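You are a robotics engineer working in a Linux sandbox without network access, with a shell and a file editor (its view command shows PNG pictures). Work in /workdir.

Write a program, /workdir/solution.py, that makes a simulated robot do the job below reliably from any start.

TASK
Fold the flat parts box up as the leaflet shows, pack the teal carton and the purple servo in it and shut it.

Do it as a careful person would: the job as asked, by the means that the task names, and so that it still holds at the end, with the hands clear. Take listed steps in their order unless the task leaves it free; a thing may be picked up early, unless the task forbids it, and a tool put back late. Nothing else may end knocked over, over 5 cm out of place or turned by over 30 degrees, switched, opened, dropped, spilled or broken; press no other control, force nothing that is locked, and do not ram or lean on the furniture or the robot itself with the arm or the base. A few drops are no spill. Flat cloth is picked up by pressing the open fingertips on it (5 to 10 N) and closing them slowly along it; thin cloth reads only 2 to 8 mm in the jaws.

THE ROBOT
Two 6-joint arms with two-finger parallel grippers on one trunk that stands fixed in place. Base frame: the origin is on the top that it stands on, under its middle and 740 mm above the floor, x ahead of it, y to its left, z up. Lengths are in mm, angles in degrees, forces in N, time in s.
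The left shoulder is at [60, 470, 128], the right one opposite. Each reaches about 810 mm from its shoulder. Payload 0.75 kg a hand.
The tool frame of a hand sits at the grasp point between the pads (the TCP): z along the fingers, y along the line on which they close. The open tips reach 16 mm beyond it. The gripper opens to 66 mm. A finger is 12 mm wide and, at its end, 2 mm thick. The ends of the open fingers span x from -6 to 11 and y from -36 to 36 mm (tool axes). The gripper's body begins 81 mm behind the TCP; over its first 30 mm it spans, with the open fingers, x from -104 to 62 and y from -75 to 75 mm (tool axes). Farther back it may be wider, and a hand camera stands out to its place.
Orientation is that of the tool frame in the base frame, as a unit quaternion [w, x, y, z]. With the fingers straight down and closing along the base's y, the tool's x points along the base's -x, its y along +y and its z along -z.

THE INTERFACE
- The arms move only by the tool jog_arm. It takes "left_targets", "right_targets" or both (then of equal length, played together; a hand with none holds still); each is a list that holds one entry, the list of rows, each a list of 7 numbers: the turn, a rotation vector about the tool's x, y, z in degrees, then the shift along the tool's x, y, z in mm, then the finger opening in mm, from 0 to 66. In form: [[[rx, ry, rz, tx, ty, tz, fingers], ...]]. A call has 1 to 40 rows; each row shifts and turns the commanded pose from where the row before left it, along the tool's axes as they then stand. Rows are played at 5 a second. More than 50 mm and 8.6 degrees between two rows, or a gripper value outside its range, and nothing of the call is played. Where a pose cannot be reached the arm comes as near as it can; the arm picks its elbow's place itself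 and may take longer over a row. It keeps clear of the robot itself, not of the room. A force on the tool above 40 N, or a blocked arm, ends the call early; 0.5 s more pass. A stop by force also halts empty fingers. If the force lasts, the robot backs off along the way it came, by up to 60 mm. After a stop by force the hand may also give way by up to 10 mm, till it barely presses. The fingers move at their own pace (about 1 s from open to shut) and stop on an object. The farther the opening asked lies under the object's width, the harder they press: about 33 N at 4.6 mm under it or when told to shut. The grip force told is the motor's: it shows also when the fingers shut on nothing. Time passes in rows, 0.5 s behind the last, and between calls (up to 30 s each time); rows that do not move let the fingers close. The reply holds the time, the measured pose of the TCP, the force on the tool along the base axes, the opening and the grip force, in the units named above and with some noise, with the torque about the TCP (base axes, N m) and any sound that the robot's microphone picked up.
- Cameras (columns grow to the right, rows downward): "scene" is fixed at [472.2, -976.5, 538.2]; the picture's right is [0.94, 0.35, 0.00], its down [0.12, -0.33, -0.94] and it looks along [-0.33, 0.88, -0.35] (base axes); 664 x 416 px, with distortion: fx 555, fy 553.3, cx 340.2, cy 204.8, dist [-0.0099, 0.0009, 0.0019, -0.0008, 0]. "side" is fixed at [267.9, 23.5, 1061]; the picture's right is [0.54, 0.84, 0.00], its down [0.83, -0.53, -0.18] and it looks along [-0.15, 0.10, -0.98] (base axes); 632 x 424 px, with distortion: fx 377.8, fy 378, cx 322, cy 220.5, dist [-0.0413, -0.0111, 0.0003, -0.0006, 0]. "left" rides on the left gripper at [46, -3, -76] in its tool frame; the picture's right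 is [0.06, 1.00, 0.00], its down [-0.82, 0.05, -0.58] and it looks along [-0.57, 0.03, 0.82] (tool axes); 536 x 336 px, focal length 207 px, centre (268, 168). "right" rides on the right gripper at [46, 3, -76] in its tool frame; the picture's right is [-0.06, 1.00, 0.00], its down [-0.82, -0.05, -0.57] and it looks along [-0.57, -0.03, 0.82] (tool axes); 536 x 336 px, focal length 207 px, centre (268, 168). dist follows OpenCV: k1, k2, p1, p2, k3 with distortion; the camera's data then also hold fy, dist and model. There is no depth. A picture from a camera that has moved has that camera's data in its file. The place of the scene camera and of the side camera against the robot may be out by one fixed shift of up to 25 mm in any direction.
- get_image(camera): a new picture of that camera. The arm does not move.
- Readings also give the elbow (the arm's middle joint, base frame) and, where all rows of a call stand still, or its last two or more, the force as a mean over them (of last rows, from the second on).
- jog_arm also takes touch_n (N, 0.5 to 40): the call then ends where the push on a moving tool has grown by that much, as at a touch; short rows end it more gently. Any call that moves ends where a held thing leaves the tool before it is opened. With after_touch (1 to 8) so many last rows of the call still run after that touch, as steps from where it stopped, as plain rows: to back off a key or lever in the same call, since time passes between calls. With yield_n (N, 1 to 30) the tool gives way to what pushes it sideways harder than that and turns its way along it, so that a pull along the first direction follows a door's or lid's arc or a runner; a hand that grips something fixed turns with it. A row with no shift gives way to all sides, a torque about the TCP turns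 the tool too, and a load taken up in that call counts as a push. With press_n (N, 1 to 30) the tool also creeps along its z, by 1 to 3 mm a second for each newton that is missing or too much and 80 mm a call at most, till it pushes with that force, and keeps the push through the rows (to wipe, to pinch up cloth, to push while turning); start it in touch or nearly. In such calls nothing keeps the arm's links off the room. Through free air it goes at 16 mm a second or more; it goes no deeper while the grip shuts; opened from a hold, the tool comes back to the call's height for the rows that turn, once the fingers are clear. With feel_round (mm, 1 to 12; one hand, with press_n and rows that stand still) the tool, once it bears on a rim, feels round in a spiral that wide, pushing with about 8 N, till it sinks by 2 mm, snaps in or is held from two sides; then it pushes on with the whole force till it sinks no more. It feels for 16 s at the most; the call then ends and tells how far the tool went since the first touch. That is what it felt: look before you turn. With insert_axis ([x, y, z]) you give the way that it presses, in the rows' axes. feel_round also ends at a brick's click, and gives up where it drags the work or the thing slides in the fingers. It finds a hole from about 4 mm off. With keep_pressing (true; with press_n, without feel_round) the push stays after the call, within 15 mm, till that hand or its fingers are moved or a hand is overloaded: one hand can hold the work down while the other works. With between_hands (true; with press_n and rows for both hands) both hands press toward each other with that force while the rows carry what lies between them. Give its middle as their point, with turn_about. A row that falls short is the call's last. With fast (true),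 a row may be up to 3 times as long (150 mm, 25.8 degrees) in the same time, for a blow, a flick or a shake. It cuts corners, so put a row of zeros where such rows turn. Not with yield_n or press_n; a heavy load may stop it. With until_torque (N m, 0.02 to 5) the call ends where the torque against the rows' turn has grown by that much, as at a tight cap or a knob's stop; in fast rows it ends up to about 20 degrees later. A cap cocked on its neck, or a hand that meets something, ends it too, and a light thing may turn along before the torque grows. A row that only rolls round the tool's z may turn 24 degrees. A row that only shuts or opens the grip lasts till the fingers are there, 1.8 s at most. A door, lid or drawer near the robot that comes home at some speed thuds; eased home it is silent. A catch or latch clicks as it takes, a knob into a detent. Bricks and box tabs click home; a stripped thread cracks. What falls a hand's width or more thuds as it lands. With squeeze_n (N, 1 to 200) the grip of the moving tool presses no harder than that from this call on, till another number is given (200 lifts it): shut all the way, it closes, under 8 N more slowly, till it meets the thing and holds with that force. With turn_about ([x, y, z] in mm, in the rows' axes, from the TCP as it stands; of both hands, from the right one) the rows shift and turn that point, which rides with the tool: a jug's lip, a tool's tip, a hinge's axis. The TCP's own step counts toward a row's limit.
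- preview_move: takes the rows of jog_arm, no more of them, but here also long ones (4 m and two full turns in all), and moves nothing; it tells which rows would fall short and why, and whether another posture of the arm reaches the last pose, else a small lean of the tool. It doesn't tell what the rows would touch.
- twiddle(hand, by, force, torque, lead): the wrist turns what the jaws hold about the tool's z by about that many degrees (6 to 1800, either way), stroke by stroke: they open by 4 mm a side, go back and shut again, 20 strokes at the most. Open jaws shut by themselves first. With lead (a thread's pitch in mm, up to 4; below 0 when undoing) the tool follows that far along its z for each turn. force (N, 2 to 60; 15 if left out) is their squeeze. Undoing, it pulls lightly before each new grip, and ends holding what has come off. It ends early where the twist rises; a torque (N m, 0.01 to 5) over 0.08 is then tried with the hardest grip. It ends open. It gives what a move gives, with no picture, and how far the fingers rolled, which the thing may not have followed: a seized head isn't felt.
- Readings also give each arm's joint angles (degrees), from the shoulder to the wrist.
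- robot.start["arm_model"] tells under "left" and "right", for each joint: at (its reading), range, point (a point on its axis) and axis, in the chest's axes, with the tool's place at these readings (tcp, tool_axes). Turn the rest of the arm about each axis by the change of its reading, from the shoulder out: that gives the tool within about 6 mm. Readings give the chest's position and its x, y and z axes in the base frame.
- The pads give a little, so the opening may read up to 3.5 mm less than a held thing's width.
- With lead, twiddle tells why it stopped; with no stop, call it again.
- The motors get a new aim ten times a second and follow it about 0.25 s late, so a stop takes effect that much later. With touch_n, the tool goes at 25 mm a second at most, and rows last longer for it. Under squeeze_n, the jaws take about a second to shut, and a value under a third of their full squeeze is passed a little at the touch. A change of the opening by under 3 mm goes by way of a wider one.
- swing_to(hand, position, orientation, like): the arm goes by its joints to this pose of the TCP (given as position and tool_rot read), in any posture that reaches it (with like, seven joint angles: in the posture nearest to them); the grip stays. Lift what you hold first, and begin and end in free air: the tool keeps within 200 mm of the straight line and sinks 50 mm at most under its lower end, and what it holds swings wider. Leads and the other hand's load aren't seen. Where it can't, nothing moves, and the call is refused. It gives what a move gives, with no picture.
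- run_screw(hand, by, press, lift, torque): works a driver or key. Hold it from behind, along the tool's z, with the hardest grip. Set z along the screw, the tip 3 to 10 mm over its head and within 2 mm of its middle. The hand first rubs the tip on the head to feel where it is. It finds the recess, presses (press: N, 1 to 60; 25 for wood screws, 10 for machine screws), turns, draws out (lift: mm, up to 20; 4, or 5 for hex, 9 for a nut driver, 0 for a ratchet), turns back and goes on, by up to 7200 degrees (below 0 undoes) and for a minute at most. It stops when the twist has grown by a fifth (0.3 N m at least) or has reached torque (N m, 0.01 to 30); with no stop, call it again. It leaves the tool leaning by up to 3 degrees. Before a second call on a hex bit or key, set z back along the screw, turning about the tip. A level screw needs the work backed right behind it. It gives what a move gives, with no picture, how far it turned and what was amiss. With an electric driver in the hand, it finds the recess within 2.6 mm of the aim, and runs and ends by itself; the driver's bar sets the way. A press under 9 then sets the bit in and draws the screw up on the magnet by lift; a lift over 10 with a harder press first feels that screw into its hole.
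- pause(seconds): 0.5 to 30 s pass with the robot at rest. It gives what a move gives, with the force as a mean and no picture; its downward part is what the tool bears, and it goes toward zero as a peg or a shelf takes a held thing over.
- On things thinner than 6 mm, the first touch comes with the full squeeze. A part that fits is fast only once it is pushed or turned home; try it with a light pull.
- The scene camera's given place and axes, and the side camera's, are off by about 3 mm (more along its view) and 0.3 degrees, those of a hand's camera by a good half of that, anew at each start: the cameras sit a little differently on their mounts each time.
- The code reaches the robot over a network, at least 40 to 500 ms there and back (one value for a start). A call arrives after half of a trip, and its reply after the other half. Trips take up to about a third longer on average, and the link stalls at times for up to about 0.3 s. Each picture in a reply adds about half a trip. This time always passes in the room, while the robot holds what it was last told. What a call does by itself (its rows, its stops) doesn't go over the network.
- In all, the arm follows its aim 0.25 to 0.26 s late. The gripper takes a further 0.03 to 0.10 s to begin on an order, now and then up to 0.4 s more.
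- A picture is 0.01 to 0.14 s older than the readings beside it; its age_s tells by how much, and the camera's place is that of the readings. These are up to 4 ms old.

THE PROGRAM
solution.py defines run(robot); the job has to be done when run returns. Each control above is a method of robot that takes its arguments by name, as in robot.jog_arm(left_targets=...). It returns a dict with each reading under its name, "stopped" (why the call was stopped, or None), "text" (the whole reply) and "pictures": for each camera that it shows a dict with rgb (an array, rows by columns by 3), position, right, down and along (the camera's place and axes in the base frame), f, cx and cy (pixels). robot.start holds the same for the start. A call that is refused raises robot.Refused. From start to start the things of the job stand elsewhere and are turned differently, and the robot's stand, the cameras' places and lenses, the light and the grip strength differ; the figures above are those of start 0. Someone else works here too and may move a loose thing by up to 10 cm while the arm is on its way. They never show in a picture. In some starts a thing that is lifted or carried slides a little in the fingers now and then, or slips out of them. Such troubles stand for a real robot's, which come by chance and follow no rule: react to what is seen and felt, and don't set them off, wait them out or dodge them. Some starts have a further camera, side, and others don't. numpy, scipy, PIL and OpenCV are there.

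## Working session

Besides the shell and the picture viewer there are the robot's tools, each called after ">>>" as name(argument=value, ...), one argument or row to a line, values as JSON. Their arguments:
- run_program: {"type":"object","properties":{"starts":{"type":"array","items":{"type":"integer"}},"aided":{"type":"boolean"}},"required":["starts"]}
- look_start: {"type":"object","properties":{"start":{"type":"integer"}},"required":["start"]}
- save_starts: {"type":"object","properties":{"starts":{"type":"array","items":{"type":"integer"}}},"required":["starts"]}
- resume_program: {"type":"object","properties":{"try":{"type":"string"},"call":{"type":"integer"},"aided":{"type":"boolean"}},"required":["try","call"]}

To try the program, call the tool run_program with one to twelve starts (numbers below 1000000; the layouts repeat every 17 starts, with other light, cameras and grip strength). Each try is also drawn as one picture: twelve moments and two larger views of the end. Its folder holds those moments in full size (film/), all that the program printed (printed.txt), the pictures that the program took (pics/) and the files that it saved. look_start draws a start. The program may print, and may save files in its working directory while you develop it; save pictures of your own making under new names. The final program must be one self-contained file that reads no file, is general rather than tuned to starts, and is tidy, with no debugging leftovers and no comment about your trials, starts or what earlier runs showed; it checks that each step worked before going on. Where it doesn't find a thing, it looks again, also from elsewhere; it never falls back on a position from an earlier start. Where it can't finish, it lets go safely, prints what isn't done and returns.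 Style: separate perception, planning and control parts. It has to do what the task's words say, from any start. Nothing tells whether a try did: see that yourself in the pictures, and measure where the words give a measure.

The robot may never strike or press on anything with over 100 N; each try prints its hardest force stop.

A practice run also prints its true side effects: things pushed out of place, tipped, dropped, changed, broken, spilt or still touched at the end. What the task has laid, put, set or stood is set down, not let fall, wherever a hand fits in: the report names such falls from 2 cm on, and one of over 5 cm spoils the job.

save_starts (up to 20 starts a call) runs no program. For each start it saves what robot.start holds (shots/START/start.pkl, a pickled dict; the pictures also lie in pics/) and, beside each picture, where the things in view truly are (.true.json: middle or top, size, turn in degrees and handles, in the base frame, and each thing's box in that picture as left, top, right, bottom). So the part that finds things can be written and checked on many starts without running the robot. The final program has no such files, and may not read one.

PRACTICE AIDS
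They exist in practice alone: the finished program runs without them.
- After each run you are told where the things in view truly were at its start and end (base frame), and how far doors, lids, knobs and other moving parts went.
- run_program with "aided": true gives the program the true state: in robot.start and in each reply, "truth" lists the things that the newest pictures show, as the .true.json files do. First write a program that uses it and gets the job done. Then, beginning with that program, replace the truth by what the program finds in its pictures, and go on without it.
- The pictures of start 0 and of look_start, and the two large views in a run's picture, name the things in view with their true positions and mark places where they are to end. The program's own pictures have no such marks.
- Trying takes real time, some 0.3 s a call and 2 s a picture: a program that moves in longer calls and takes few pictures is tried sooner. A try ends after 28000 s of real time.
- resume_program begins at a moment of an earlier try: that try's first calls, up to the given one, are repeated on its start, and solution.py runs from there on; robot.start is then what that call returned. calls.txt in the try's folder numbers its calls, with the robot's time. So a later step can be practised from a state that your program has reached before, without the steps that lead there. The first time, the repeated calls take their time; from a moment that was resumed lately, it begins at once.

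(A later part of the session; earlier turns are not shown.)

```bash
cd /workdir; W=200 dev/L
```

```text
/workdir/runs/056_start12
 resync (159 -34 1 -176) inner=99 front=90 top=80 s-=89 s+=90 e-+=84 e++=88 back=23 w+=88 lid=27 w-=86
== bend_flap call 347 t600
 L1r 72/146 (158 -32 -176) T(159 -34 -176) e--=90/89 e+-~88
> t610 back=26 lid=25 flap=15 w+=88 (1 245 158) F(-3 -2 4) g2 lean(-1 24) T(159 -34 1 -176 0)
> t617 back=1 lid=32 flap=107 w-=86 w+=88 (-3 257 105) F(-1 6 2) g2 lean(0 -50) T(159 -34 2 -177 0)
 L2r 48/125 (158 -33 -177) T(159 -34 -177) back=12/16 flap=60/45[5]
> t624 back=12 lid=26 flap=60 w-=86 w+=88 (3 222 237) F(-4 -6 5) g66 lean(-1 10) T(159 -34 1 -177 0)
== pinch_flap call 358 t624
> t634 back=33 lid=70 flap=61 w-=86 w+=88 (1 74 199) F(2 7 -1) g66 lean(-1 44) T(159 -34 1 -177 0)
> t636 back=17 lid=87 flap=61 w-=86 w+=88 (1 83 176) F(0 -0 5) g46 lean(-1 38) T(159 -34 1 -177 0)
> t638 back=12 lid=91 flap=62 w-=86 w+=88 (0 87 169) F(3 9 11) g44 lean(-0 34) T(159 -34 1 -177 0)
> t640 back=10 lid=92 flap=80 w-=86 w+=88 (-0 89 166) F(8 20 24) g42 lean(1 32) T(159 -34 1 -177 0)
> t642 back=10 lid=92 flap=88 w-=86 w+=88 (-2 92 163) F(8 23 29) g37 lean(1 24) T(159 -34 1 -177 0)
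 !374 stopped in row 2 (right hand): the force on the tool passed 
 holds left 22 (-1 7 26)
#376 pinch_flap1307 N (-2 94 163) lag(-0 -0 0) F(-1 1 4) g33 q(67 -11 114 11 61 57) 
> t647 back=10 lid=93 flap=65 w-=86 w+=88 (-2 94 163) F(-1 1 4) g33 lean(1 23) T(159 -34 1 -177 0)
> t649 back=8 lid=94 flap=94 w-=86 w+=87 (-5 98 157) F(3 12 14) g23 lean(1 2) T(159 -34 1 -177 0)
> t651 back=0 lid=99 flap=105 w-=86 w+=87 (-4 104 144) F(1 8 2) g0 lean(0 -12) T(159 -35 2 -177 0)
> t660 back=0 lid=99 flap=104 w-=86 w+=87 (-4 103 145) F(-0 5 2) g0 lean(0 -12) T(159 -35 2 -177 0)
 L4r 33/129 (159 -32 -177) T(159 -35 -177) lid=54/40 flap=61/69[3]
 CHEAT flap 69 61.3
> t666 back=13 lid=54 flap=61 w-=86 w+=87 (4 197 260) F(-3 -7 5) g65 lean(-1 10) T(159 -36 2 -177 0)
== push_back_wall call 387 t666
> t679 back=15 lid=55 flap=61 w-=86 w+=88 (80 144 1) F(4 23 6) g0 lean(45 -0) T(159 -36 1 -177 0)
> t684 back=75 lid=43 flap=58 w-=86 w+=88 (77 96 40) F(7 13 11) g0 lean(45 1) T(166 -30 2 180 0)
#400 push_back_wall1341 N (68 90 39) lag(0 0 0) F(-0 12 5) g0 q(108 15 120 -49 71 41) right hand out of reach, approached as far as the arm can: row 2 (row 2: the arm would meet the robot's body; 
> t686 back=83 lid=34 flap=58 w-=86 w+=88 (68 90 39) F(-0 12 5) g0 lean(45 1) T(166 -30 1 180 0)
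 L6r 36/134 (161 -31 -177) T(166 -32 180) back=47/45 lid=54/35 flap=55/61
> t711 back=47 lid=54 flap=55 w-=86 w+=88 (123 136 83) F(-1 -2 -7) g66 lean(46 0) T(166 -32 2 180 0)
== shut_lid call 406 t715
 L7l 52/118 (174 -29 -179) T(163 -29 180) flap=55/61
 L8r 20/36 (166 -29 -180) T(163 -29 180) flap=55/60
> t733 back=46 lid=54 flap=55 w-=86 w+=88 (-2 134 43) F(-1 -1 4) g0 lean(0 52) T(163 -29 2 180 0)
> t738 back=74 lid=54 flap=55 w-=86 w+=88 (-1 84 54) F(3 9 1) g0 lean(0 52) T(163 -22 2 180 0)
> t740 back=91 lid=42 flap=58 w-=87 w+=88 (-4 75 59) F(5 25 2) g37 lean(0 51) T(168 -21 11 180 6)
 !423 stopped in row 4 (right hand): the force on the tool passed 
#423 shut_lid1374 N (-7 74 57) lag(0 0 0) F(-2 -0 2) g52 q(62 -4 139 71 22 -3) stopped in row 4 (right hand): the force on the tool passed its limit 
UNFINISHED dev: too many failed moves
 peek scene ('(173 -11 13 179)', 8) front=90 inner=99 top=80 back=90 e++=92 e-+=90 lid=44 s-=89 flap=52 s+=89 w-=87 w+=88
424 741.9 s get_image
```

```bash
cd /workdir; ls; ls src dev; wc -l src/*.py; cat src/a_geometry.py src/b_model.py
```

```text
dev
pics
runs
shots
solution.py
src
start0
tmp
dev:
L
__pycache__
cam.py
dl.py
fit0.py
hook.py
kin.py
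lib.py
mont.py
ops.py
ov.py
reg0.py
reg1.py
scan.py
t1.py

src:
a_geometry.py
b_model.py
c_tracker.py
m_control.py
p_plan.py
   80 src/a_geometry.py
  107 src/b_model.py
  356 src/c_tracker.py
  139 src/m_control.py
  698 src/p_plan.py
 1380 total
"""Fold the flat parts box, pack the teal carton and the purple servo, and shut the lid.

Parts: geometry, box model, perception, control, planning.
Lengths are in mm, angles in degrees, forces in N.
"""
from collections import namedtuple

import cv2
import numpy as np
from scipy.ndimage import gaussian_filter1d, minimum_filter1d
from scipy.spatial.transform import Rotation

# ======================================================================================
# Geometry
# ======================================================================================

X, Y, Z = np.eye(3)
HANDS = ("left", "right")
TIP = 15.5  # from the TCP to the fingertips
OPEN = 66.0


class Unfinished(Exception):
    """A step of the job cannot be done."""


def vec(*values):
    return np.array(values, float)


def norm(v):
    return float(np.linalg.norm(v))


def unit(v):
    return np.asarray(v, float) / np.linalg.norm(v)


def sin(degrees):
    return np.sin(np.radians(degrees))


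def cos(degrees):
    return np.cos(np.radians(degrees))


def wrap(degrees, period=360.0):
    return (degrees + period / 2) % period - period / 2


def turn(rotation_vector):
    """The rotation matrix of a rotation vector in degrees."""
    return cv2.Rodrigues(np.radians(np.asarray(rotation_vector, float)))[0]


def rotation_vector(matrix):
    return Rotation.from_matrix(matrix).as_rotvec(degrees=True)


class Frame(namedtuple("Frame", "axes origin")):
    """A rigid placement; calling it maps points from inside it to outside."""

    def __call__(self, points):
        return np.asarray(points, float) @ self.axes.T + self.origin

    def inside(self, points):
        return (np.asarray(points, float) - self.origin) @ self.axes

    def carry(self, inner):
        return Frame(self.axes @ inner.axes, self(inner.origin))

    def relative(self, outer):
        return Frame(self.axes.T @ outer.axes, self.inside(outer.origin))


def tool_frame(reading, hand):
    w, x, y, z = reading[hand + "_tool_rot"]
    return Frame(Rotation.from_quat([x, y, z, w]).as_matrix(), vec(*reading[hand + "_position"]))


# ======================================================================================
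# Box model
#
# Box frame: origin on the table under the middle of the floor, X to the right side,
# Y towards the lid, Z up. Outlines are those of the flat blank.
# ======================================================================================

BOARD = 3.0
SIDE_X, WALL_Y, EAR_Y = 91.5, 81.5, 78.2
WALL = 58.5
SIDE_EDGE, INNER_EDGE = 150.0, 202.0
LID_Y, FLAP_Y, WING_X = 139.5, 292.3, 86.0

# The outline starts and ends on the hinge; `cut` lists which of its edges are free.
Panel = namedtuple("Panel", "parent outward hinge outline cut")


def build_panels():
    def across(parent, sign, near, far, widths, cut):
        a, b = widths
        outline = [(-a, sign * near), (-b, sign * far), (b, sign * far), (a, sign * near)]
        return Panel(parent, sign * Y, near, outline, cut)

    panels = {"floor": across(None, 1, -WALL_Y, WALL_Y, (SIDE_X, SIDE_X), ())}
    for s in (-1, 1):
        side = [(SIDE_X, -EAR_Y), (SIDE_EDGE, -EAR_Y), (SIDE_EDGE, EAR_Y), (SIDE_X, EAR_Y)]
        panels["side", s] = Panel("floor", s * X, SIDE_X, [(s * x, y) for x, y in side], (1,))
        for t in (-1, 1):
            ear = [(93.5, EAR_Y), (93.5, 137), (138, 137), (148.5, 117), (148.5, EAR_Y)]
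            outline = [(s * x, t * y) for x, y in ear]
            panels["ear", s, t] = Panel(("side", s), t * Y, EAR_Y, outline, range(4))
    panels["front"] = across("floor", -1, WALL_Y, 140, (SIDE_X, SIDE_X), (0, 2))
    panels["top"] = across("front", -1, 140, 146.6, (88, 88), ())
    panels["inner"] = across("top", -1, 146.6, INNER_EDGE, (88, 86), range(3))
    panels["back"] = across("floor", 1, WALL_Y, LID_Y, (SIDE_X, SIDE_X), (0, 2))
    panels["lid"] = across("back", 1, LID_Y, FLAP_Y, (WING_X, WING_X), ())
    panels["flap"] = across("lid", 1, FLAP_Y, 341, (82, 71), range(3))
    for s in (-1, 1):
        wing = [(WING_X, 144), (104, 152), (123, 174), (136, 200), (136, 266), (WING_X, 284)]
        panels["wing", s] = Panel("lid", s * X, WING_X, [(s * x, y) for x, y in wing], range(5))
    return panels


PANELS = build_panels()
NAMES = list(PANELS)


def panel_frames(angles):
    """Where each panel lies in the box frame, for a list of fold angles in NAMES order."""
    frames = {}
    for (name, panel), angle in zip(PANELS.items(), angles):
        pivot = panel.outward * panel.hinge + Z * BOARD / 2
        axes = turn(angle * vec(panel.outward[1], -panel.outward[0], 0))
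        fold = Frame(axes, pivot - axes @ pivot)
        frames[name] = frames[panel.parent].carry(fold) if panel.parent else fold
    return frames


def family(name):
    """The indices of a panel and of all that hang on it."""
    members = [NAMES.index(name)]
    for child, panel in PANELS.items():
        if panel.parent == name:
            members += family(child)
    return members


def build_edges(spacing=12.0):
    """Short pieces of all creases and cut edges: middle, span, outward, panel, is-crease."""
    pieces = []
    for index, panel in enumerate(PANELS.values()):
        corners = np.array([(x, y, BOARD / 2) for x, y in panel.outline])
        lines = [(corners[i], corners[i + 1], False) for i in panel.cut]
        if panel.parent:
            lines.append((corners[-1], corners[0], True))
        for a, b, crease in lines:
            count = max(1, round(norm(b - a) / spacing))
            outward = unit(np.cross(b - a, Z))
            outward *= np.sign(outward @ (a - corners.mean(0)))
            for i in range(count):
                pieces.append((a + (b - a) * (i + 0.5) / count, (b - a) / count, outward,
                               index, crease))
    columns = [np.array(column) for column in zip(*pieces)]
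    return namedtuple("Edges", "middle span outward panel crease")(*columns)


EDGES = build_edges()


def hidden_by_panels(points, eye, frames):
    """Which points (box frame) lie behind some panel, seen from the eye."""
    hidden = np.zeros(len(points), bool)
    for name, panel in PANELS.items():
        start, ends = frames[name].inside(eye), frames[name].inside(points)
        height, heights = start[2] - BOARD / 2, ends[:, 2] - BOARD / 2
        behind = heights * np.sign(height) < -BOARD / 2 - 1
        if not behind.any():
            continue
        share = height / (height - heights[behind])
        hits = start[:2] + share[:, None] * (ends[behind, :2] - start[:2])
        corners = np.array(panel.outline)
        sides, offsets = np.roll(corners, -1, 0) - corners, hits[:, None] - corners
        cross = sides[:, 0] * offsets[..., 1] - sides[:, 1] * offsets[..., 0]
        hidden[behind] |= (cross > 0).all(1) | (cross < 0).all(1)
    return hidden
```

```bash
cd /workdir; cat src/m_control.py
```

```text
# ======================================================================================
# Control
# ======================================================================================

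# A true tool frame in the base frame and a finger opening; None keeps the one before.
Pose = namedtuple("Pose", "frame opening", defaults=(None, None))
STILL = Pose()
WRIST, REACH = 200.0, 588.0  # from the wrist to the TCP, and at most to the shoulder


class Arms:
    """Moves the hands to true poses, allowing for the errors that the tracker has seen."""

    def __init__(self, robot, tracker, reading):
        self.robot, self.tracker, self.reading = robot, tracker, reading
        self.aim = {hand: tool_frame(reading, hand) for hand in HANDS}
        self.asked = {hand: OPEN for hand in HANDS}
        self.last_shot = dict(self.aim)
        self.mount_errors = {hand: [] for hand in HANDS}
        self.pressing = {}
        self.shoulder = {hand: vec(60, 470 if hand == "left" else -470, 128) for hand in HANDS}

    def tool(self, hand):
        return self.tracker.true_tool(hand, tool_frame(self.reading, hand))

    def goal(self, hand):
        return self.tracker.true_tool(hand, self.aim[hand])

    def opening(self, hand):
        return self.reading[hand + "_gripper_width"]

    def force(self, hand):
        return vec(*self.reading[hand + "_ft_force"])

    def raised(self, hand, frame, height):
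        """The frame at this height, or as high as the arm reaches there."""
        wrist = frame(vec(0, 0, -WRIST)) - self.shoulder[hand]
        spare = np.sqrt(max(0.0, REACH ** 2 - wrist[:2] @ wrist[:2])) - wrist[2]
        return Frame(frame.axes, frame.origin + Z * min(height - frame.origin[2], max(spare, 0.0)))

    def rows(self, hand, poses, step, turn_step):
        """Rows that lead through the poses, and the aim and opening at their end."""
        here, opening, rows = self.aim[hand], self.asked[hand], []
        for pose in poses:
            there = here if pose.frame is None else self.tracker.read_tool(hand, pose.frame)
            wanted = opening if pose.opening is None else float(np.clip(pose.opening, 0, OPEN))
            shift, twist = there.origin - here.origin, rotation_vector(here.axes.T @ there.axes)
            count = int(max(1, np.ceil(norm(shift) / step), np.ceil(norm(twist) / turn_step)))
            for i in range(count):
                axes = here.axes @ turn(twist * i / count)
                rows.append([*map(float, twist / count), *map(float, shift @ axes / count), wanted])
            here, opening = there, wanted
        return rows, here, opening

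    def move(self, hand, poses, step=40.0, turn_step=8.0, free=False, **options):
        """Play the poses; tells whether the hand was neither stopped nor held short."""
        rows, aim, self.asked[hand] = self.rows(hand, poses, step, turn_step)
        for first in range(0, len(rows), 40):
            self.reading = self.robot.jog_arm(**{hand + "_targets": [rows[first:first + 40]]},
                                              **options)
            if self.reading["stopped"] or "out of reach" in self.reading["text"]:
                self.aim[hand] = tool_frame(self.reading, hand)
                for other in set(self.pressing) - {hand} if self.reading["stopped"] else ():
                    self.aim[other] = tool_frame(self.reading, other)
                    self.keep_pressing(other, self.pressing.pop(other), 4)
                return False
        lag = tool_frame(self.reading, hand).origin - aim.origin
        if "press_n" in options:
            axis = aim.axes @ options["insert_axis"]
            aim = Frame(aim.axes, aim.origin + axis * (lag @ axis + 4))
        elif free:
            aim = Frame(aim.axes, aim.origin + 0.4 * lag)
        self.aim[hand] = aim
        return True

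    def settle(self, hand, pose, tolerance=2.5):
        """Go to a pose in free air and take out what the soft joints leave of the way."""
        done = self.move(hand, [pose], step=25)
        for _ in range(2):
            lag = self.tool(hand).origin - pose.frame.origin
            if not done or norm(lag) < tolerance:
                break
            self.aim[hand] = Frame(self.aim[hand].axes, self.aim[hand].origin + 0.8 * lag)
            done = self.move(hand, [pose])
        return done

    def follow(self, hand, poses, most=(12, 12, 32), gain=0.7, step=6.0):
        """Go through the poses one by one, leading the soft arm by what it has lagged."""
        lead, most = self.goal(hand).origin - self.tool(hand).origin, vec(*most)
        for pose in poses:
            led = Frame(pose.frame.axes, pose.frame.origin + lead.clip(-most, most))
            done = self.move(hand, [Pose(led, pose.opening)], step=step, turn_step=4)
            lead = (lead.clip(-most, most) + gain * (pose.frame.origin - self.tool(hand).origin)) * done

    def relax(self, hand):
        """Command the place where the hand is, so that it stops pushing."""
        self.move(hand, [Pose(Frame(self.goal(hand).axes, self.tool(hand).origin))], step=15)

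    def press(self, hand, newtons, poses, direction=-Z, **options):
        axis = self.goal(hand).axes.T @ unit(direction)
        return self.move(hand, poses, press_n=newtons, insert_axis=list(map(float, axis)), **options)

    def eased(self, hand, direction):
        """A push downward also shoves the tip away from the shoulder; this one does not."""
        home = unit((self.shoulder[hand] - self.tool(hand).origin) * [1, 1, 0])
        return direction + 0.25 * max(0.0, -direction[2]) * home

    def downward(self, hand):
        return self.eased(hand, -Z)

    def keep_pressing(self, hand, newtons, rows):
        """Press down and stay so; the push is renewed when the other hand's stop ends it."""
        self.pressing.pop(hand, None)
        if rows:
            self.press(hand, 7, [STILL] * rows, self.downward(hand))
        for _ in range(3):
            if not self.press(hand, newtons, [STILL] * 4, self.downward(hand), keep_pressing=True):
                newtons *= 0.75
            elif self.force(hand)[2] > 0.9 * newtons:
                break
        log('   holds', hand, newtons, ii(self.force(hand)))
        self.pressing[hand] = newtons

    def shifted(self, hand, shift, opening=None):
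        goal = self.goal(hand)
        return Pose(Frame(goal.axes, goal.origin + shift), opening)

    def wait(self, seconds):
        self.reading = self.robot.pause(seconds=seconds)

    def shot(self, hand):
        now, before = tool_frame(self.reading, hand), self.last_shot[hand]
        self.tracker.loosen_hand(hand, norm(now.origin - before.origin),
                                 norm(rotation_vector(now.axes.T @ before.axes)))
        self.last_shot[hand] = now
        picture = self.robot.get_image(camera=hand)["pictures"][hand]
        return Shot(hand, picture, self.reading, self.mount_errors[hand])
```

```bash
cd /workdir; sed -n 1,420p src/p_plan.py
```

```text
# ======================================================================================
# Planning
# ======================================================================================


class Job:
    """The steps of the job. The near hand is on the lid's side of the box, the far hand
    on the side of the front wall."""

    def __init__(self, robot, reading):
        self.tracker = Tracker()
        self.arms = Arms(robot, self.tracker, reading)
        self.near, self.far = HANDS
        self.lane = 1.0  # the sign of y on the near hand's half of the table

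    # ---- poses in the box frame

    def axes(self, hand, lean_x=0.0, lean_y=0.0, roll=0.0):
        """Tool axes whose body leans towards +X and +Y; unrolled, it closes along X."""
        home = 1 if hand == self.near else -1
        upright = np.column_stack([home * Y, home * X, -Z])
        return turn([-lean_y, lean_x, 0]) @ turn(roll * Z) @ upright

    def at(self, tip, axes, opening, towards=None, frame=None):
        """The pose that has the fingertips at a point of the box frame: their middle, or
        the one finger that lies in the direction `towards`."""
        finger = 0 if towards is None else np.sign(axes[:, 1] @ towards)
        tool = Frame(axes, np.asarray(tip, float) - axes @ vec(0, finger * opening / 2, TIP))
        return Pose((frame or self.tracker.box()).carry(tool), opening)

    def tip(self, hand, towards=None):
        tool = self.tracker.box().relative(self.arms.tool(hand))
        finger = 0 if towards is None else np.sign(tool.axes[:, 1] @ towards)
        return tool(vec(0, finger * self.arms.opening(hand) / 2, TIP))

    # ---- common moves

    def look(self, hand):
        shot = self.arms.shot(hand)
        return self.tracker.correct(shot)

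    def travel(self, hand, pose, height=130.0):
        """Up, across and down to a pose."""
        here, there = self.arms.goal(hand), pose.frame
        height = max(height, there.origin[2])
        path = []
        if here.origin[2] < height - 5:
            path.append(Pose(self.arms.raised(hand, here, height)))
        path.append(Pose(self.arms.raised(hand, there, height), pose.opening))
        return self.arms.move(hand, path + [pose, STILL], step=48, free=True)

    def lift(self, hand, height=130.0, opening=None):
        here = self.arms.goal(hand)
        rise = max(0.0, self.arms.raised(hand, here, height).origin[2] - here.origin[2])
        self.arms.move(hand, [self.arms.shifted(hand, Z * min(rise, 20)),
                              self.arms.shifted(hand, Z * rise, opening)], step=25, free=True)

    def park(self, hand):
        """Back to the hand's own end of the box, out of the other's way."""
        home = 1 if hand == self.near else -1
        self.travel(hand, self.at((0, 150 if home > 0 else -230, 150), self.axes(hand, 0, home * 10), OPEN))

    def across(self, hand, lean_y=0.0):
        """Tool axes that close along Y, with the gripper's bracket away from the mast."""
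        home = 1 if hand == self.near else -1
        return self.axes(hand, 0, lean_y, 90 * home * self.lane)

    def hold(self, hand, x, y, axes, opening=0.0, newtons=14):
        """Press the blank to the table and keep it so."""
        self.travel(hand, self.at((x, y, 85), axes, OPEN))
        self.look(hand)
        self.arms.move(hand, [self.at((x, y, 80), axes, opening), STILL, STILL,
                              self.at((x, y, 16), axes, opening)], step=20)
        self.arms.keep_pressing(hand, newtons, 7)
        self.tracker.loosen_box(6, 1.5)

    def let_go(self, hand):
        self.arms.pressing.pop(hand, None)
        self.lift(hand)
        self.tracker.loosen_box(10, 2)

    def askew(self):
        """By how much the box has to turn to lie square."""
        return wrap(90 - self.lane * 90 - self.tracker.state[5])

    def drag(self, hand, x, y):
        """Pull the box to a place, and turn it square, under the fingertips that hold it."""
        arms, goal = self.arms, vec(x, self.lane * y, 0)
        for _ in range(3):
            box, swing = self.tracker.box(), self.askew()
            if norm((box.origin - goal)[:2]) < 7 and abs(swing) < 3.5:
                return
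            grip, start = box.relative(arms.tool(hand)), arms.tool(hand)
            target = Frame(turn(np.clip(1.3 * swing, -20, 20) * Z) @ box.axes, goal).carry(grip)
            shift = (target.origin - start.origin) * [1, 1, 0]
            axes = target.axes @ start.axes.T @ arms.goal(hand).axes
            beyond, there = (Pose(Frame(axes, start.origin + shift + extra * unit(shift) - 4 * Z))
                             for extra in (min(9.0, norm(shift)), 0))
            arms.press(hand, 10, [beyond, there], arms.downward(hand), step=8, turn_step=2)
            arms.keep_pressing(hand, arms.pressing[hand], 0)
            turned = rotation_vector(arms.tool(hand).axes @ start.axes.T)[2]
            moved = arms.tool(hand).origin + turn(0.7 * turned * Z) @ (box.origin - start.origin)
            self.tracker.state[[0, 1, 5]] = *moved[:2], self.tracker.state[5] + 0.7 * turned
            self.tracker.loosen_box(6, 2 + 0.3 * abs(turned))
            self.look(hand)
            log('   dragged', ii(self.tracker.state[[0, 1, 5]]), 'to', ii(goal[:2]), 'turned %.0f' % turned)

    def slide_box(self, hand, goal, yaw, spot, lean_y=0.0):
        """Drag the box over the table under two open fingertips."""
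        axes = self.axes(hand, 0, lean_y)
        for attempt in range(4):
            self.travel(hand, self.at((*spot, 100), axes, OPEN), height=100)
            self.look(hand)
            box = self.tracker.box()
            swing = wrap(yaw - self.tracker.state[5])
            if norm(box.origin[:2] - goal) < 8 and abs(swing) < 3:
                return
            self.arms.settle(hand, self.at((*spot, 12), axes, OPEN), tolerance=4)
            start = self.arms.goal(hand)
            target = Frame(turn((yaw + np.clip(2 * swing, -6, 6)) * Z), vec(*goal, 0)).carry(box.relative(start))
            shift = target.origin - start.origin
            target = Frame(target.axes, target.origin + shift * min(1.0, 9 / max(norm(shift), 1)))
            self.arms.press(hand, 8, [STILL] * 5 + [Pose(target)], step=8, turn_step=2)
            self.arms.aim[hand] = Frame(self.arms.aim[hand].axes, tool_frame(self.arms.reading, hand).origin)
            self.tracker.place_box(*goal, yaw - swing * 0.3, 8, 2 + abs(swing) * 0.3)
            self.lift(hand, 100)

    # ---- folding

    def measure(self, hand, name, views):
        """Look from here, then from other places, until a doubted fold's angle is clear."""
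        self.look(hand)
        for view in views:
            if name not in self.tracker.votes:
                break
            self.travel(hand, view(), height=100)
            self.look(hand)
        self.tracker.expect(name, self.tracker.angle(name), 2)
        return self.tracker.angle(name)

    def view(self, hand, x, y, z=100, lean_x=0.0, lean_y=0.0):
        return lambda: self.at((x, y, z), self.axes(hand, lean_x, lean_y), OPEN)

    def pick_up_edge(self, hand, beside, inward, height, bearing):
        """Give a flat panel a first bend: a fingertip on the table bears against its edge
        and rises slowly, so that the pad takes it along. Tells how high it got."""
        arms, inward = self.arms, self.tracker.box().axes @ inward
        arms.settle(hand, beside)
        arms.press(hand, 4, [STILL] * 8)
        table, away = arms.tool(hand).origin[2], arms.shifted(hand, Z * 30 - inward * 2)
        if hand == self.near:
            arms.move(hand, [arms.shifted(hand, Z * 2), arms.shifted(hand, inward * (bearing + 14) + Z * 2), STILL], step=4)
        else:
            arms.press(hand, 2, [arms.shifted(hand, inward * (bearing + 12)), STILL], step=4)
        reached, lag = 0.0, bearing
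        for _ in range(24):
            push = np.clip(0.7 + 0.4 * (bearing - lag), 0.7, 2.5)
            arms.move(hand, [arms.shifted(hand, inward * push + Z * 3)], step=2)
            lag = (arms.goal(hand).origin - arms.tool(hand).origin) @ inward
            if lag < bearing / 4:
                break
            reached = arms.tool(hand).origin[2] - table
            if reached > height:
                arms.wait(1)
                break
        arms.move(hand, [away, STILL], step=15, free=True)
        self.tracker.loosen_box(7, 2)
        return reached

    def swing(self, hand, name, towards, peak):
        """Push a panel on round its crease. The pad sticks to the card, so each short step
        sets out from where the fingertip really is."""
        panel, arms = PANELS[name], self.arms
        parent = self.tracker.box().carry(self.tracker.panel(panel.parent))

        def polar():
            tip = parent.inside(self.tracker.box()(self.tip(hand, towards)))
            out, up = tip @ panel.outward - panel.hinge, tip[2] - BOARD / 2
            return np.hypot(out, up), np.degrees(np.arctan2(up, out)) % 360

        def onward(angle):
            return parent.axes @ (Z * cos(angle) - panel.outward * sin(angle))

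        radius, angle = polar()
        for _ in range(10):
            if angle > peak - 2 or norm(arms.force(hand)) > 35:
                break
            step = min(radius * np.radians(peak - angle), np.interp(norm(arms.force(hand)), (18, 32), (8, 3)))
            lead = np.clip((arms.goal(hand).origin - arms.tool(hand).origin) @ onward(angle), 0, 22)
            goal = arms.tool(hand).origin + arms.eased(hand, onward(angle + 5)) * (lead + step)
            done = arms.move(hand, [Pose(Frame(arms.goal(hand).axes, goal))], step=5)
            radius, angle = polar()
            log(f'   swing r{radius:.0f} a{angle:.0f} lead{lead:.0f}', ii(arms.force(hand) @ self.tracker.box().axes))
            if not done:
                break

    def fold_side(self, s):
        hand, name = self.near, ("side", s)

        def finger(x, z, lean=7, opening=OPEN, lean_y=0):
            return self.at((s * x, -30, z), self.axes(hand, s * lean, lean_y), opening, s * X)

        def on_side(angle, lean, opening):
            x, z = SIDE_X + 46 * cos(angle) + 1.5 * sin(angle), 1.5 + 46 * sin(angle)
            return finger(x, z, lean, opening, np.interp(angle, (70, 120), (0, 16)))

        waiting, peak = self.view(hand, s * 110, 50), 150
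        for _ in range(4):
            self.travel(hand, waiting(), height=100)
            self.travel(hand, finger(SIDE_EDGE + 6, 30), height=100)
            self.look(hand)
            for _ in range(5):
                if self.tracker.angle(name) >= 6.5:
                    break
                if self.hold_has_slipped():
                    self.hold_front()
                    self.travel(hand, waiting(), height=100)
                    self.travel(hand, finger(SIDE_EDGE + 6, 30), height=100)
                    self.look(hand)
                reached = self.pick_up_edge(hand, finger(SIDE_EDGE + 6, 7), -s * X, 27, 18)
                self.tracker.expect(name, max(0.0, 0.9 * reached - 15), 1.5)
                self.look(hand)
            self.arms.move(hand, [finger(SIDE_EDGE + 6, 1), finger(137, 3, 12), finger(130, 16, 16),
                                  finger(123, 32, 20), finger(113, 44, 20)], step=4, turn_step=2)
            self.tracker.loosen_box(4, 1)
            self.tracker.doubt(name, -2, 100, 70)
            self.look(hand)
            if self.tracker.angle(name) < 20:
                self.lift(hand, 100)
                self.tracker.expect(name, self.tracker.angle(name), 2)
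                continue
            self.arms.follow(hand, [on_side(78, 20, 56), on_side(98, 22, 42), on_side(122, 26, 26)], most=(8, 8, 12))
            self.swing(hand, name, s * X, peak)
            self.dev(hand)
            self.arms.wait(12)
            self.arms.move(hand, [on_side(135, 24, 26), on_side(110, 24, 26), on_side(88, 20, 26),
                                  finger(101, 75, 15, 26), finger(104, 100, 10), STILL], step=15)
            self.tracker.loosen_box(3, 1)
            self.tracker.doubt(name, -2, 110, 90)
            for t in (-1, 1):
                self.tracker.expect(("ear", s, t), -25, 12)
            angle = self.measure(hand, name, [self.view(hand, s * 130, 50), self.view(hand, s * 20, 50)])
            for t in (-1, 1):
                self.tracker.doubt(("ear", s, t), -55, 5, np.interp(angle, (78, 88, 96), (0, -15, -45)))
            self.travel(hand, waiting(), height=100)
            self.look(hand)
            if angle > 86.5:
                return
            peak = min(165, peak + 1.5 * (91 - angle))
        raise Unfinished("a side could not be folded up")

    def fold_ear(self, s, t, wanted, peak):
        """One fingertip swings the ear round. It works low, so that the side stays up."""
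        hand, name = self.near if t > 0 else self.far, ("ear", s, t)

        def finger(angle, z=None, radius=46):
            gap = 1.5 + 6 * abs(sin(angle)) + 4 * max(0, -cos(angle))
            x = 96 - radius * sin(angle) + gap * cos(angle)
            y = EAR_Y + radius * cos(angle) + gap * sin(angle)
            z = z or np.interp(angle, (-20, 0, 30, 60, 90, 120, 150), (16, 18, 22, 25, 25, 22, 18))
            lean_x = np.interp(angle, (0, 45, 90, 150), (12, 10, 0, -8))
            lean_y = np.interp(angle, (0, 40, 90, 130), (-4, 5, 5, 0)) if t > 0 else -22
            roll = s * t * np.interp(angle, (60, 120), (0, 25))
            return self.at((s * x, t * y, z), self.axes(hand, s * lean_x, lean_y, roll),
                           np.interp(angle, (10, 50), (OPEN, 36)), s * X)

        for attempt in range(3):
            start = self.tracker.angle(name) - 20
            self.travel(hand, Pose(finger(start, 85).frame, OPEN), height=90)
            self.look(hand)
            self.arms.move(hand, [finger(start, 80), finger(start, None if t > 0 else 24), STILL], step=20)
            if t < 0:
                self.arms.settle(hand, finger(start), tolerance=4)
            self.arms.move(hand, [finger(a) for a in np.arange(start, peak, 10)] + [finger(peak)]
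                           + [STILL] * 10, step=10)
            self.dev(hand)
            self.arms.move(hand, [finger(a) for a in (130, 110, 90, 70)]
                           + [finger(70, 70), Pose(finger(70, 100).frame, OPEN), STILL], step=20)
            self.tracker.loosen_box(3, 1)
            self.tracker.expect(("side", s), self.tracker.angle(("side", s)) - 2, 4)
            self.tracker.doubt(name, -2, 120, 80)
            angle = self.measure(hand, name, [self.view(hand, s * 40, t * 98, lean_y=min(0, 22 * t)),
                                              self.view(hand, s * 90, t * 60, lean_y=min(0, 22 * t))])
            if angle > wanted:
                return
            peak += min(8, wanted + 8 - angle)
        raise Unfinished("an ear could not be turned in")

    def set_side(self, s):
        """Creases stick: a side that was pushed out stays up again once it is pushed back."""
        hand, name = self.far, ("side", s)

        def finger(x, z, opening=50):
            return self.at((s * x, -35, z), self.axes(hand, s * 8, -20), opening, s * X)

        self.travel(hand, finger(120, 95, OPEN), height=95)
        self.look(hand)
        self.arms.move(hand, [finger(120, 80), finger(120, 44)], step=20)
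        self.arms.settle(hand, finger(118, 42), tolerance=4)
        self.arms.move(hand, [finger(81, 46), STILL, STILL, finger(116, 42), finger(120, 95, OPEN)], step=8)
        self.tracker.expect(name, 89, 3)

    def on_panel(self, name, point, **folds):
        """Where a point of the flat blank lies in the box frame with these folds changed."""
        angles = [folds.get(each, self.tracker.angle(each)) for each in NAMES]
        return panel_frames(angles)[name](point)

    def raise_front_wall(self):
        """Curl the inner wall's edge up by friction, get a fingertip under it and push."""
        hand, arms = self.far, self.arms

        def finger(y, z, lean=7):
            return self.at((0, y, z), self.across(hand, -lean), OPEN, -Y)

        def under_wall(front, curl):
            _, y, z = self.on_panel("inner", (0, 19 - INNER_EDGE, 0), front=front, top=curl / 2, inner=curl / 2)
            return finger(y, z, 24)

        self.travel(hand, finger(-170, 90), height=100)
        self.look(hand)
        for _ in range(4):
            self.travel(hand, finger(-INNER_EDGE - 7, 40), height=60)
            self.look(hand)
            inward = self.tracker.box().axes @ Y
            arms.settle(hand, finger(-INNER_EDGE - 7, 7))
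            arms.press(hand, 4, [STILL] * 7)
            arms.press(hand, 2, [arms.shifted(hand, inward * 14), STILL], step=4)
            start = arms.tool(hand).origin
            arms.press(hand, 3, [arms.shifted(hand, Z * 52), STILL], direction=inward, step=2)
            self.dev(hand)
            followed = (arms.tool(hand).origin - start) @ inward
            arms.move(hand, [finger(-INNER_EDGE - 12, 30), STILL], step=15, free=True)
            self.tracker.doubt("top", 0, 40, 10)
            self.look(hand)
            if followed < 36:
                break
        arms.settle(hand, finger(-INNER_EDGE - 8, 7, 20), tolerance=4)
        arms.press(hand, 3, [STILL] * 6 + [arms.shifted(hand, inward * 18)], step=4)
        arms.move(hand, [finger(12 - INNER_EDGE, 10, 24), under_wall(0, 35), under_wall(3, 52), under_wall(10, 64)], step=4, turn_step=2)
        self.dev(hand)
        arms.move(hand, [under_wall(a, 66) for a in range(20, 61, 10)], step=6)
        self.dev(hand)
        arms.move(hand, [under_wall(a, 66) for a in (70, 79)] + [STILL] * 8, step=6)
        self.dev(hand)
        arms.move(hand, [under_wall(70, 50), finger(-150, 100, 20), finger(-160, 130, 20), STILL], step=20)
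        self.tracker.loosen_box(4, 1)
        self.tracker.expect("top", 8, 5)
        self.tracker.doubt("front", -2, 95, 45)
        return self.measure(hand, "front", [self.view(hand, 0, -150, 140, lean_y=-10)])

    def tuck_inner_wall(self):
        """The inner finger rolls the wall over close to its top; the outer one comes down
        behind the front wall, and the two pinch the tabs home."""
        hand, arms = self.far, self.arms

        def finger(y, z, lean, opening=56):
            return self.at((0, y, z), self.across(hand, -lean), opening, Y)

        def behind_wall(angle, opening):
            return finger(-WALL_Y - 92 * cos(angle), 92 * sin(angle), 30, opening)

        _, y, z = self.on_panel("inner", (0, -INNER_EDGE - 4, 0))
        self.travel(hand, finger(y - 10, z + 30, 30, OPEN), height=135)
        self.look(hand)
        _, y, z = self.on_panel("inner", (0, -INNER_EDGE - 4, 0))
        arms.settle(hand, finger(y - 18, z + 10, 30, 16), tolerance=4)
        rest = self.tracker.angle("front")
        arms.follow(hand, [finger(y - 16, z - 12, 30, 16), finger(y - 8, z - 26, 30, 16)]
                    + [behind_wall(a, 16 if a < 65 else 50) for a in np.linspace(rest + 8, 75, 3)]
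                    + [finger(-85, 88, 25), finger(-76, 84, 23), finger(-68, 78, 22)])
        self.dev(hand)
        arms.follow(hand, [finger(-61, 70, 20), finger(-57, 62, 18)])
        self.dev(hand)
        for y in (-54, -49, -45):
            for _ in range(3):
                if self.tip(hand, Y)[2] > 48:
                    arms.follow(hand, [finger(y, self.tip(hand, Y)[2] - 14, 14, 58)], most=(8, 8, 32))
                    self.dev(hand)
            if self.tip(hand, Y)[2] < 54:
                break
            arms.relax(hand)
            arms.follow(hand, [finger(y, 76, 14, 58), finger(y + 5, 74, 14, 58)])
        else:
            raise Unfinished("the inner wall would not go down")
        arms.follow(hand, [finger(-53, 38, 10, 48)])
        arms.follow(hand, [finger(-54, 28, 6, 36), finger(-60, 22, 3, 26)], most=(12, 12, 15))
        self.dev(hand)
        arms.relax(hand)
        arms.follow(hand, [finger(-68, 22, 2, 16), finger(-75, 22, 2, 9)._replace(opening=0)], most=(6, 6, 4))
        self.dev(hand)
        for _ in range(4):
            if arms.opening(hand) < 11:
                break
            arms.move(hand, [arms.shifted(hand, Z * 7), STILL, STILL], step=3)
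            self.dev(hand)
        arms.move(hand, [arms.shifted(hand, -Z * 22), STILL, STILL], step=4)
        self.dev(hand)
        arms.relax(hand)
        arms.move(hand, [Pose(None, 40), STILL, STILL], step=3)
        self.dev(hand)
        self.lift(hand, 120, OPEN)
        self.tracker.expect("front", 90, 1)
        self.tracker.expect("top", 90, 1)
        self.look(hand)

    def hold_has_slipped(self):
        return norm(self.tip(self.far)[:2] - (4, -68)) > 20 or abs(self.askew()) > 9

    def hold_front(self):
        """Bring the blank to the work place and hold its floor down with the far hand."""
        if self.far in self.arms.pressing:
            self.lift(self.near)
            self.let_go(self.far)
            self.travel(self.far, self.view(self.far, 0, -200, 130, lean_y=-14)())
        self.slide_box(self.near, vec(145, self.lane * 188), 90 - self.lane * 90, (0, 40))
        self.park(self.near)
        self.hold(self.far, 4, -68, self.axes(self.far, 0, -28), opening=46, newtons=25)

    def hold_back(self):
        self.hold(self.near, 0, 50, self.across(self.near), opening=40)
```

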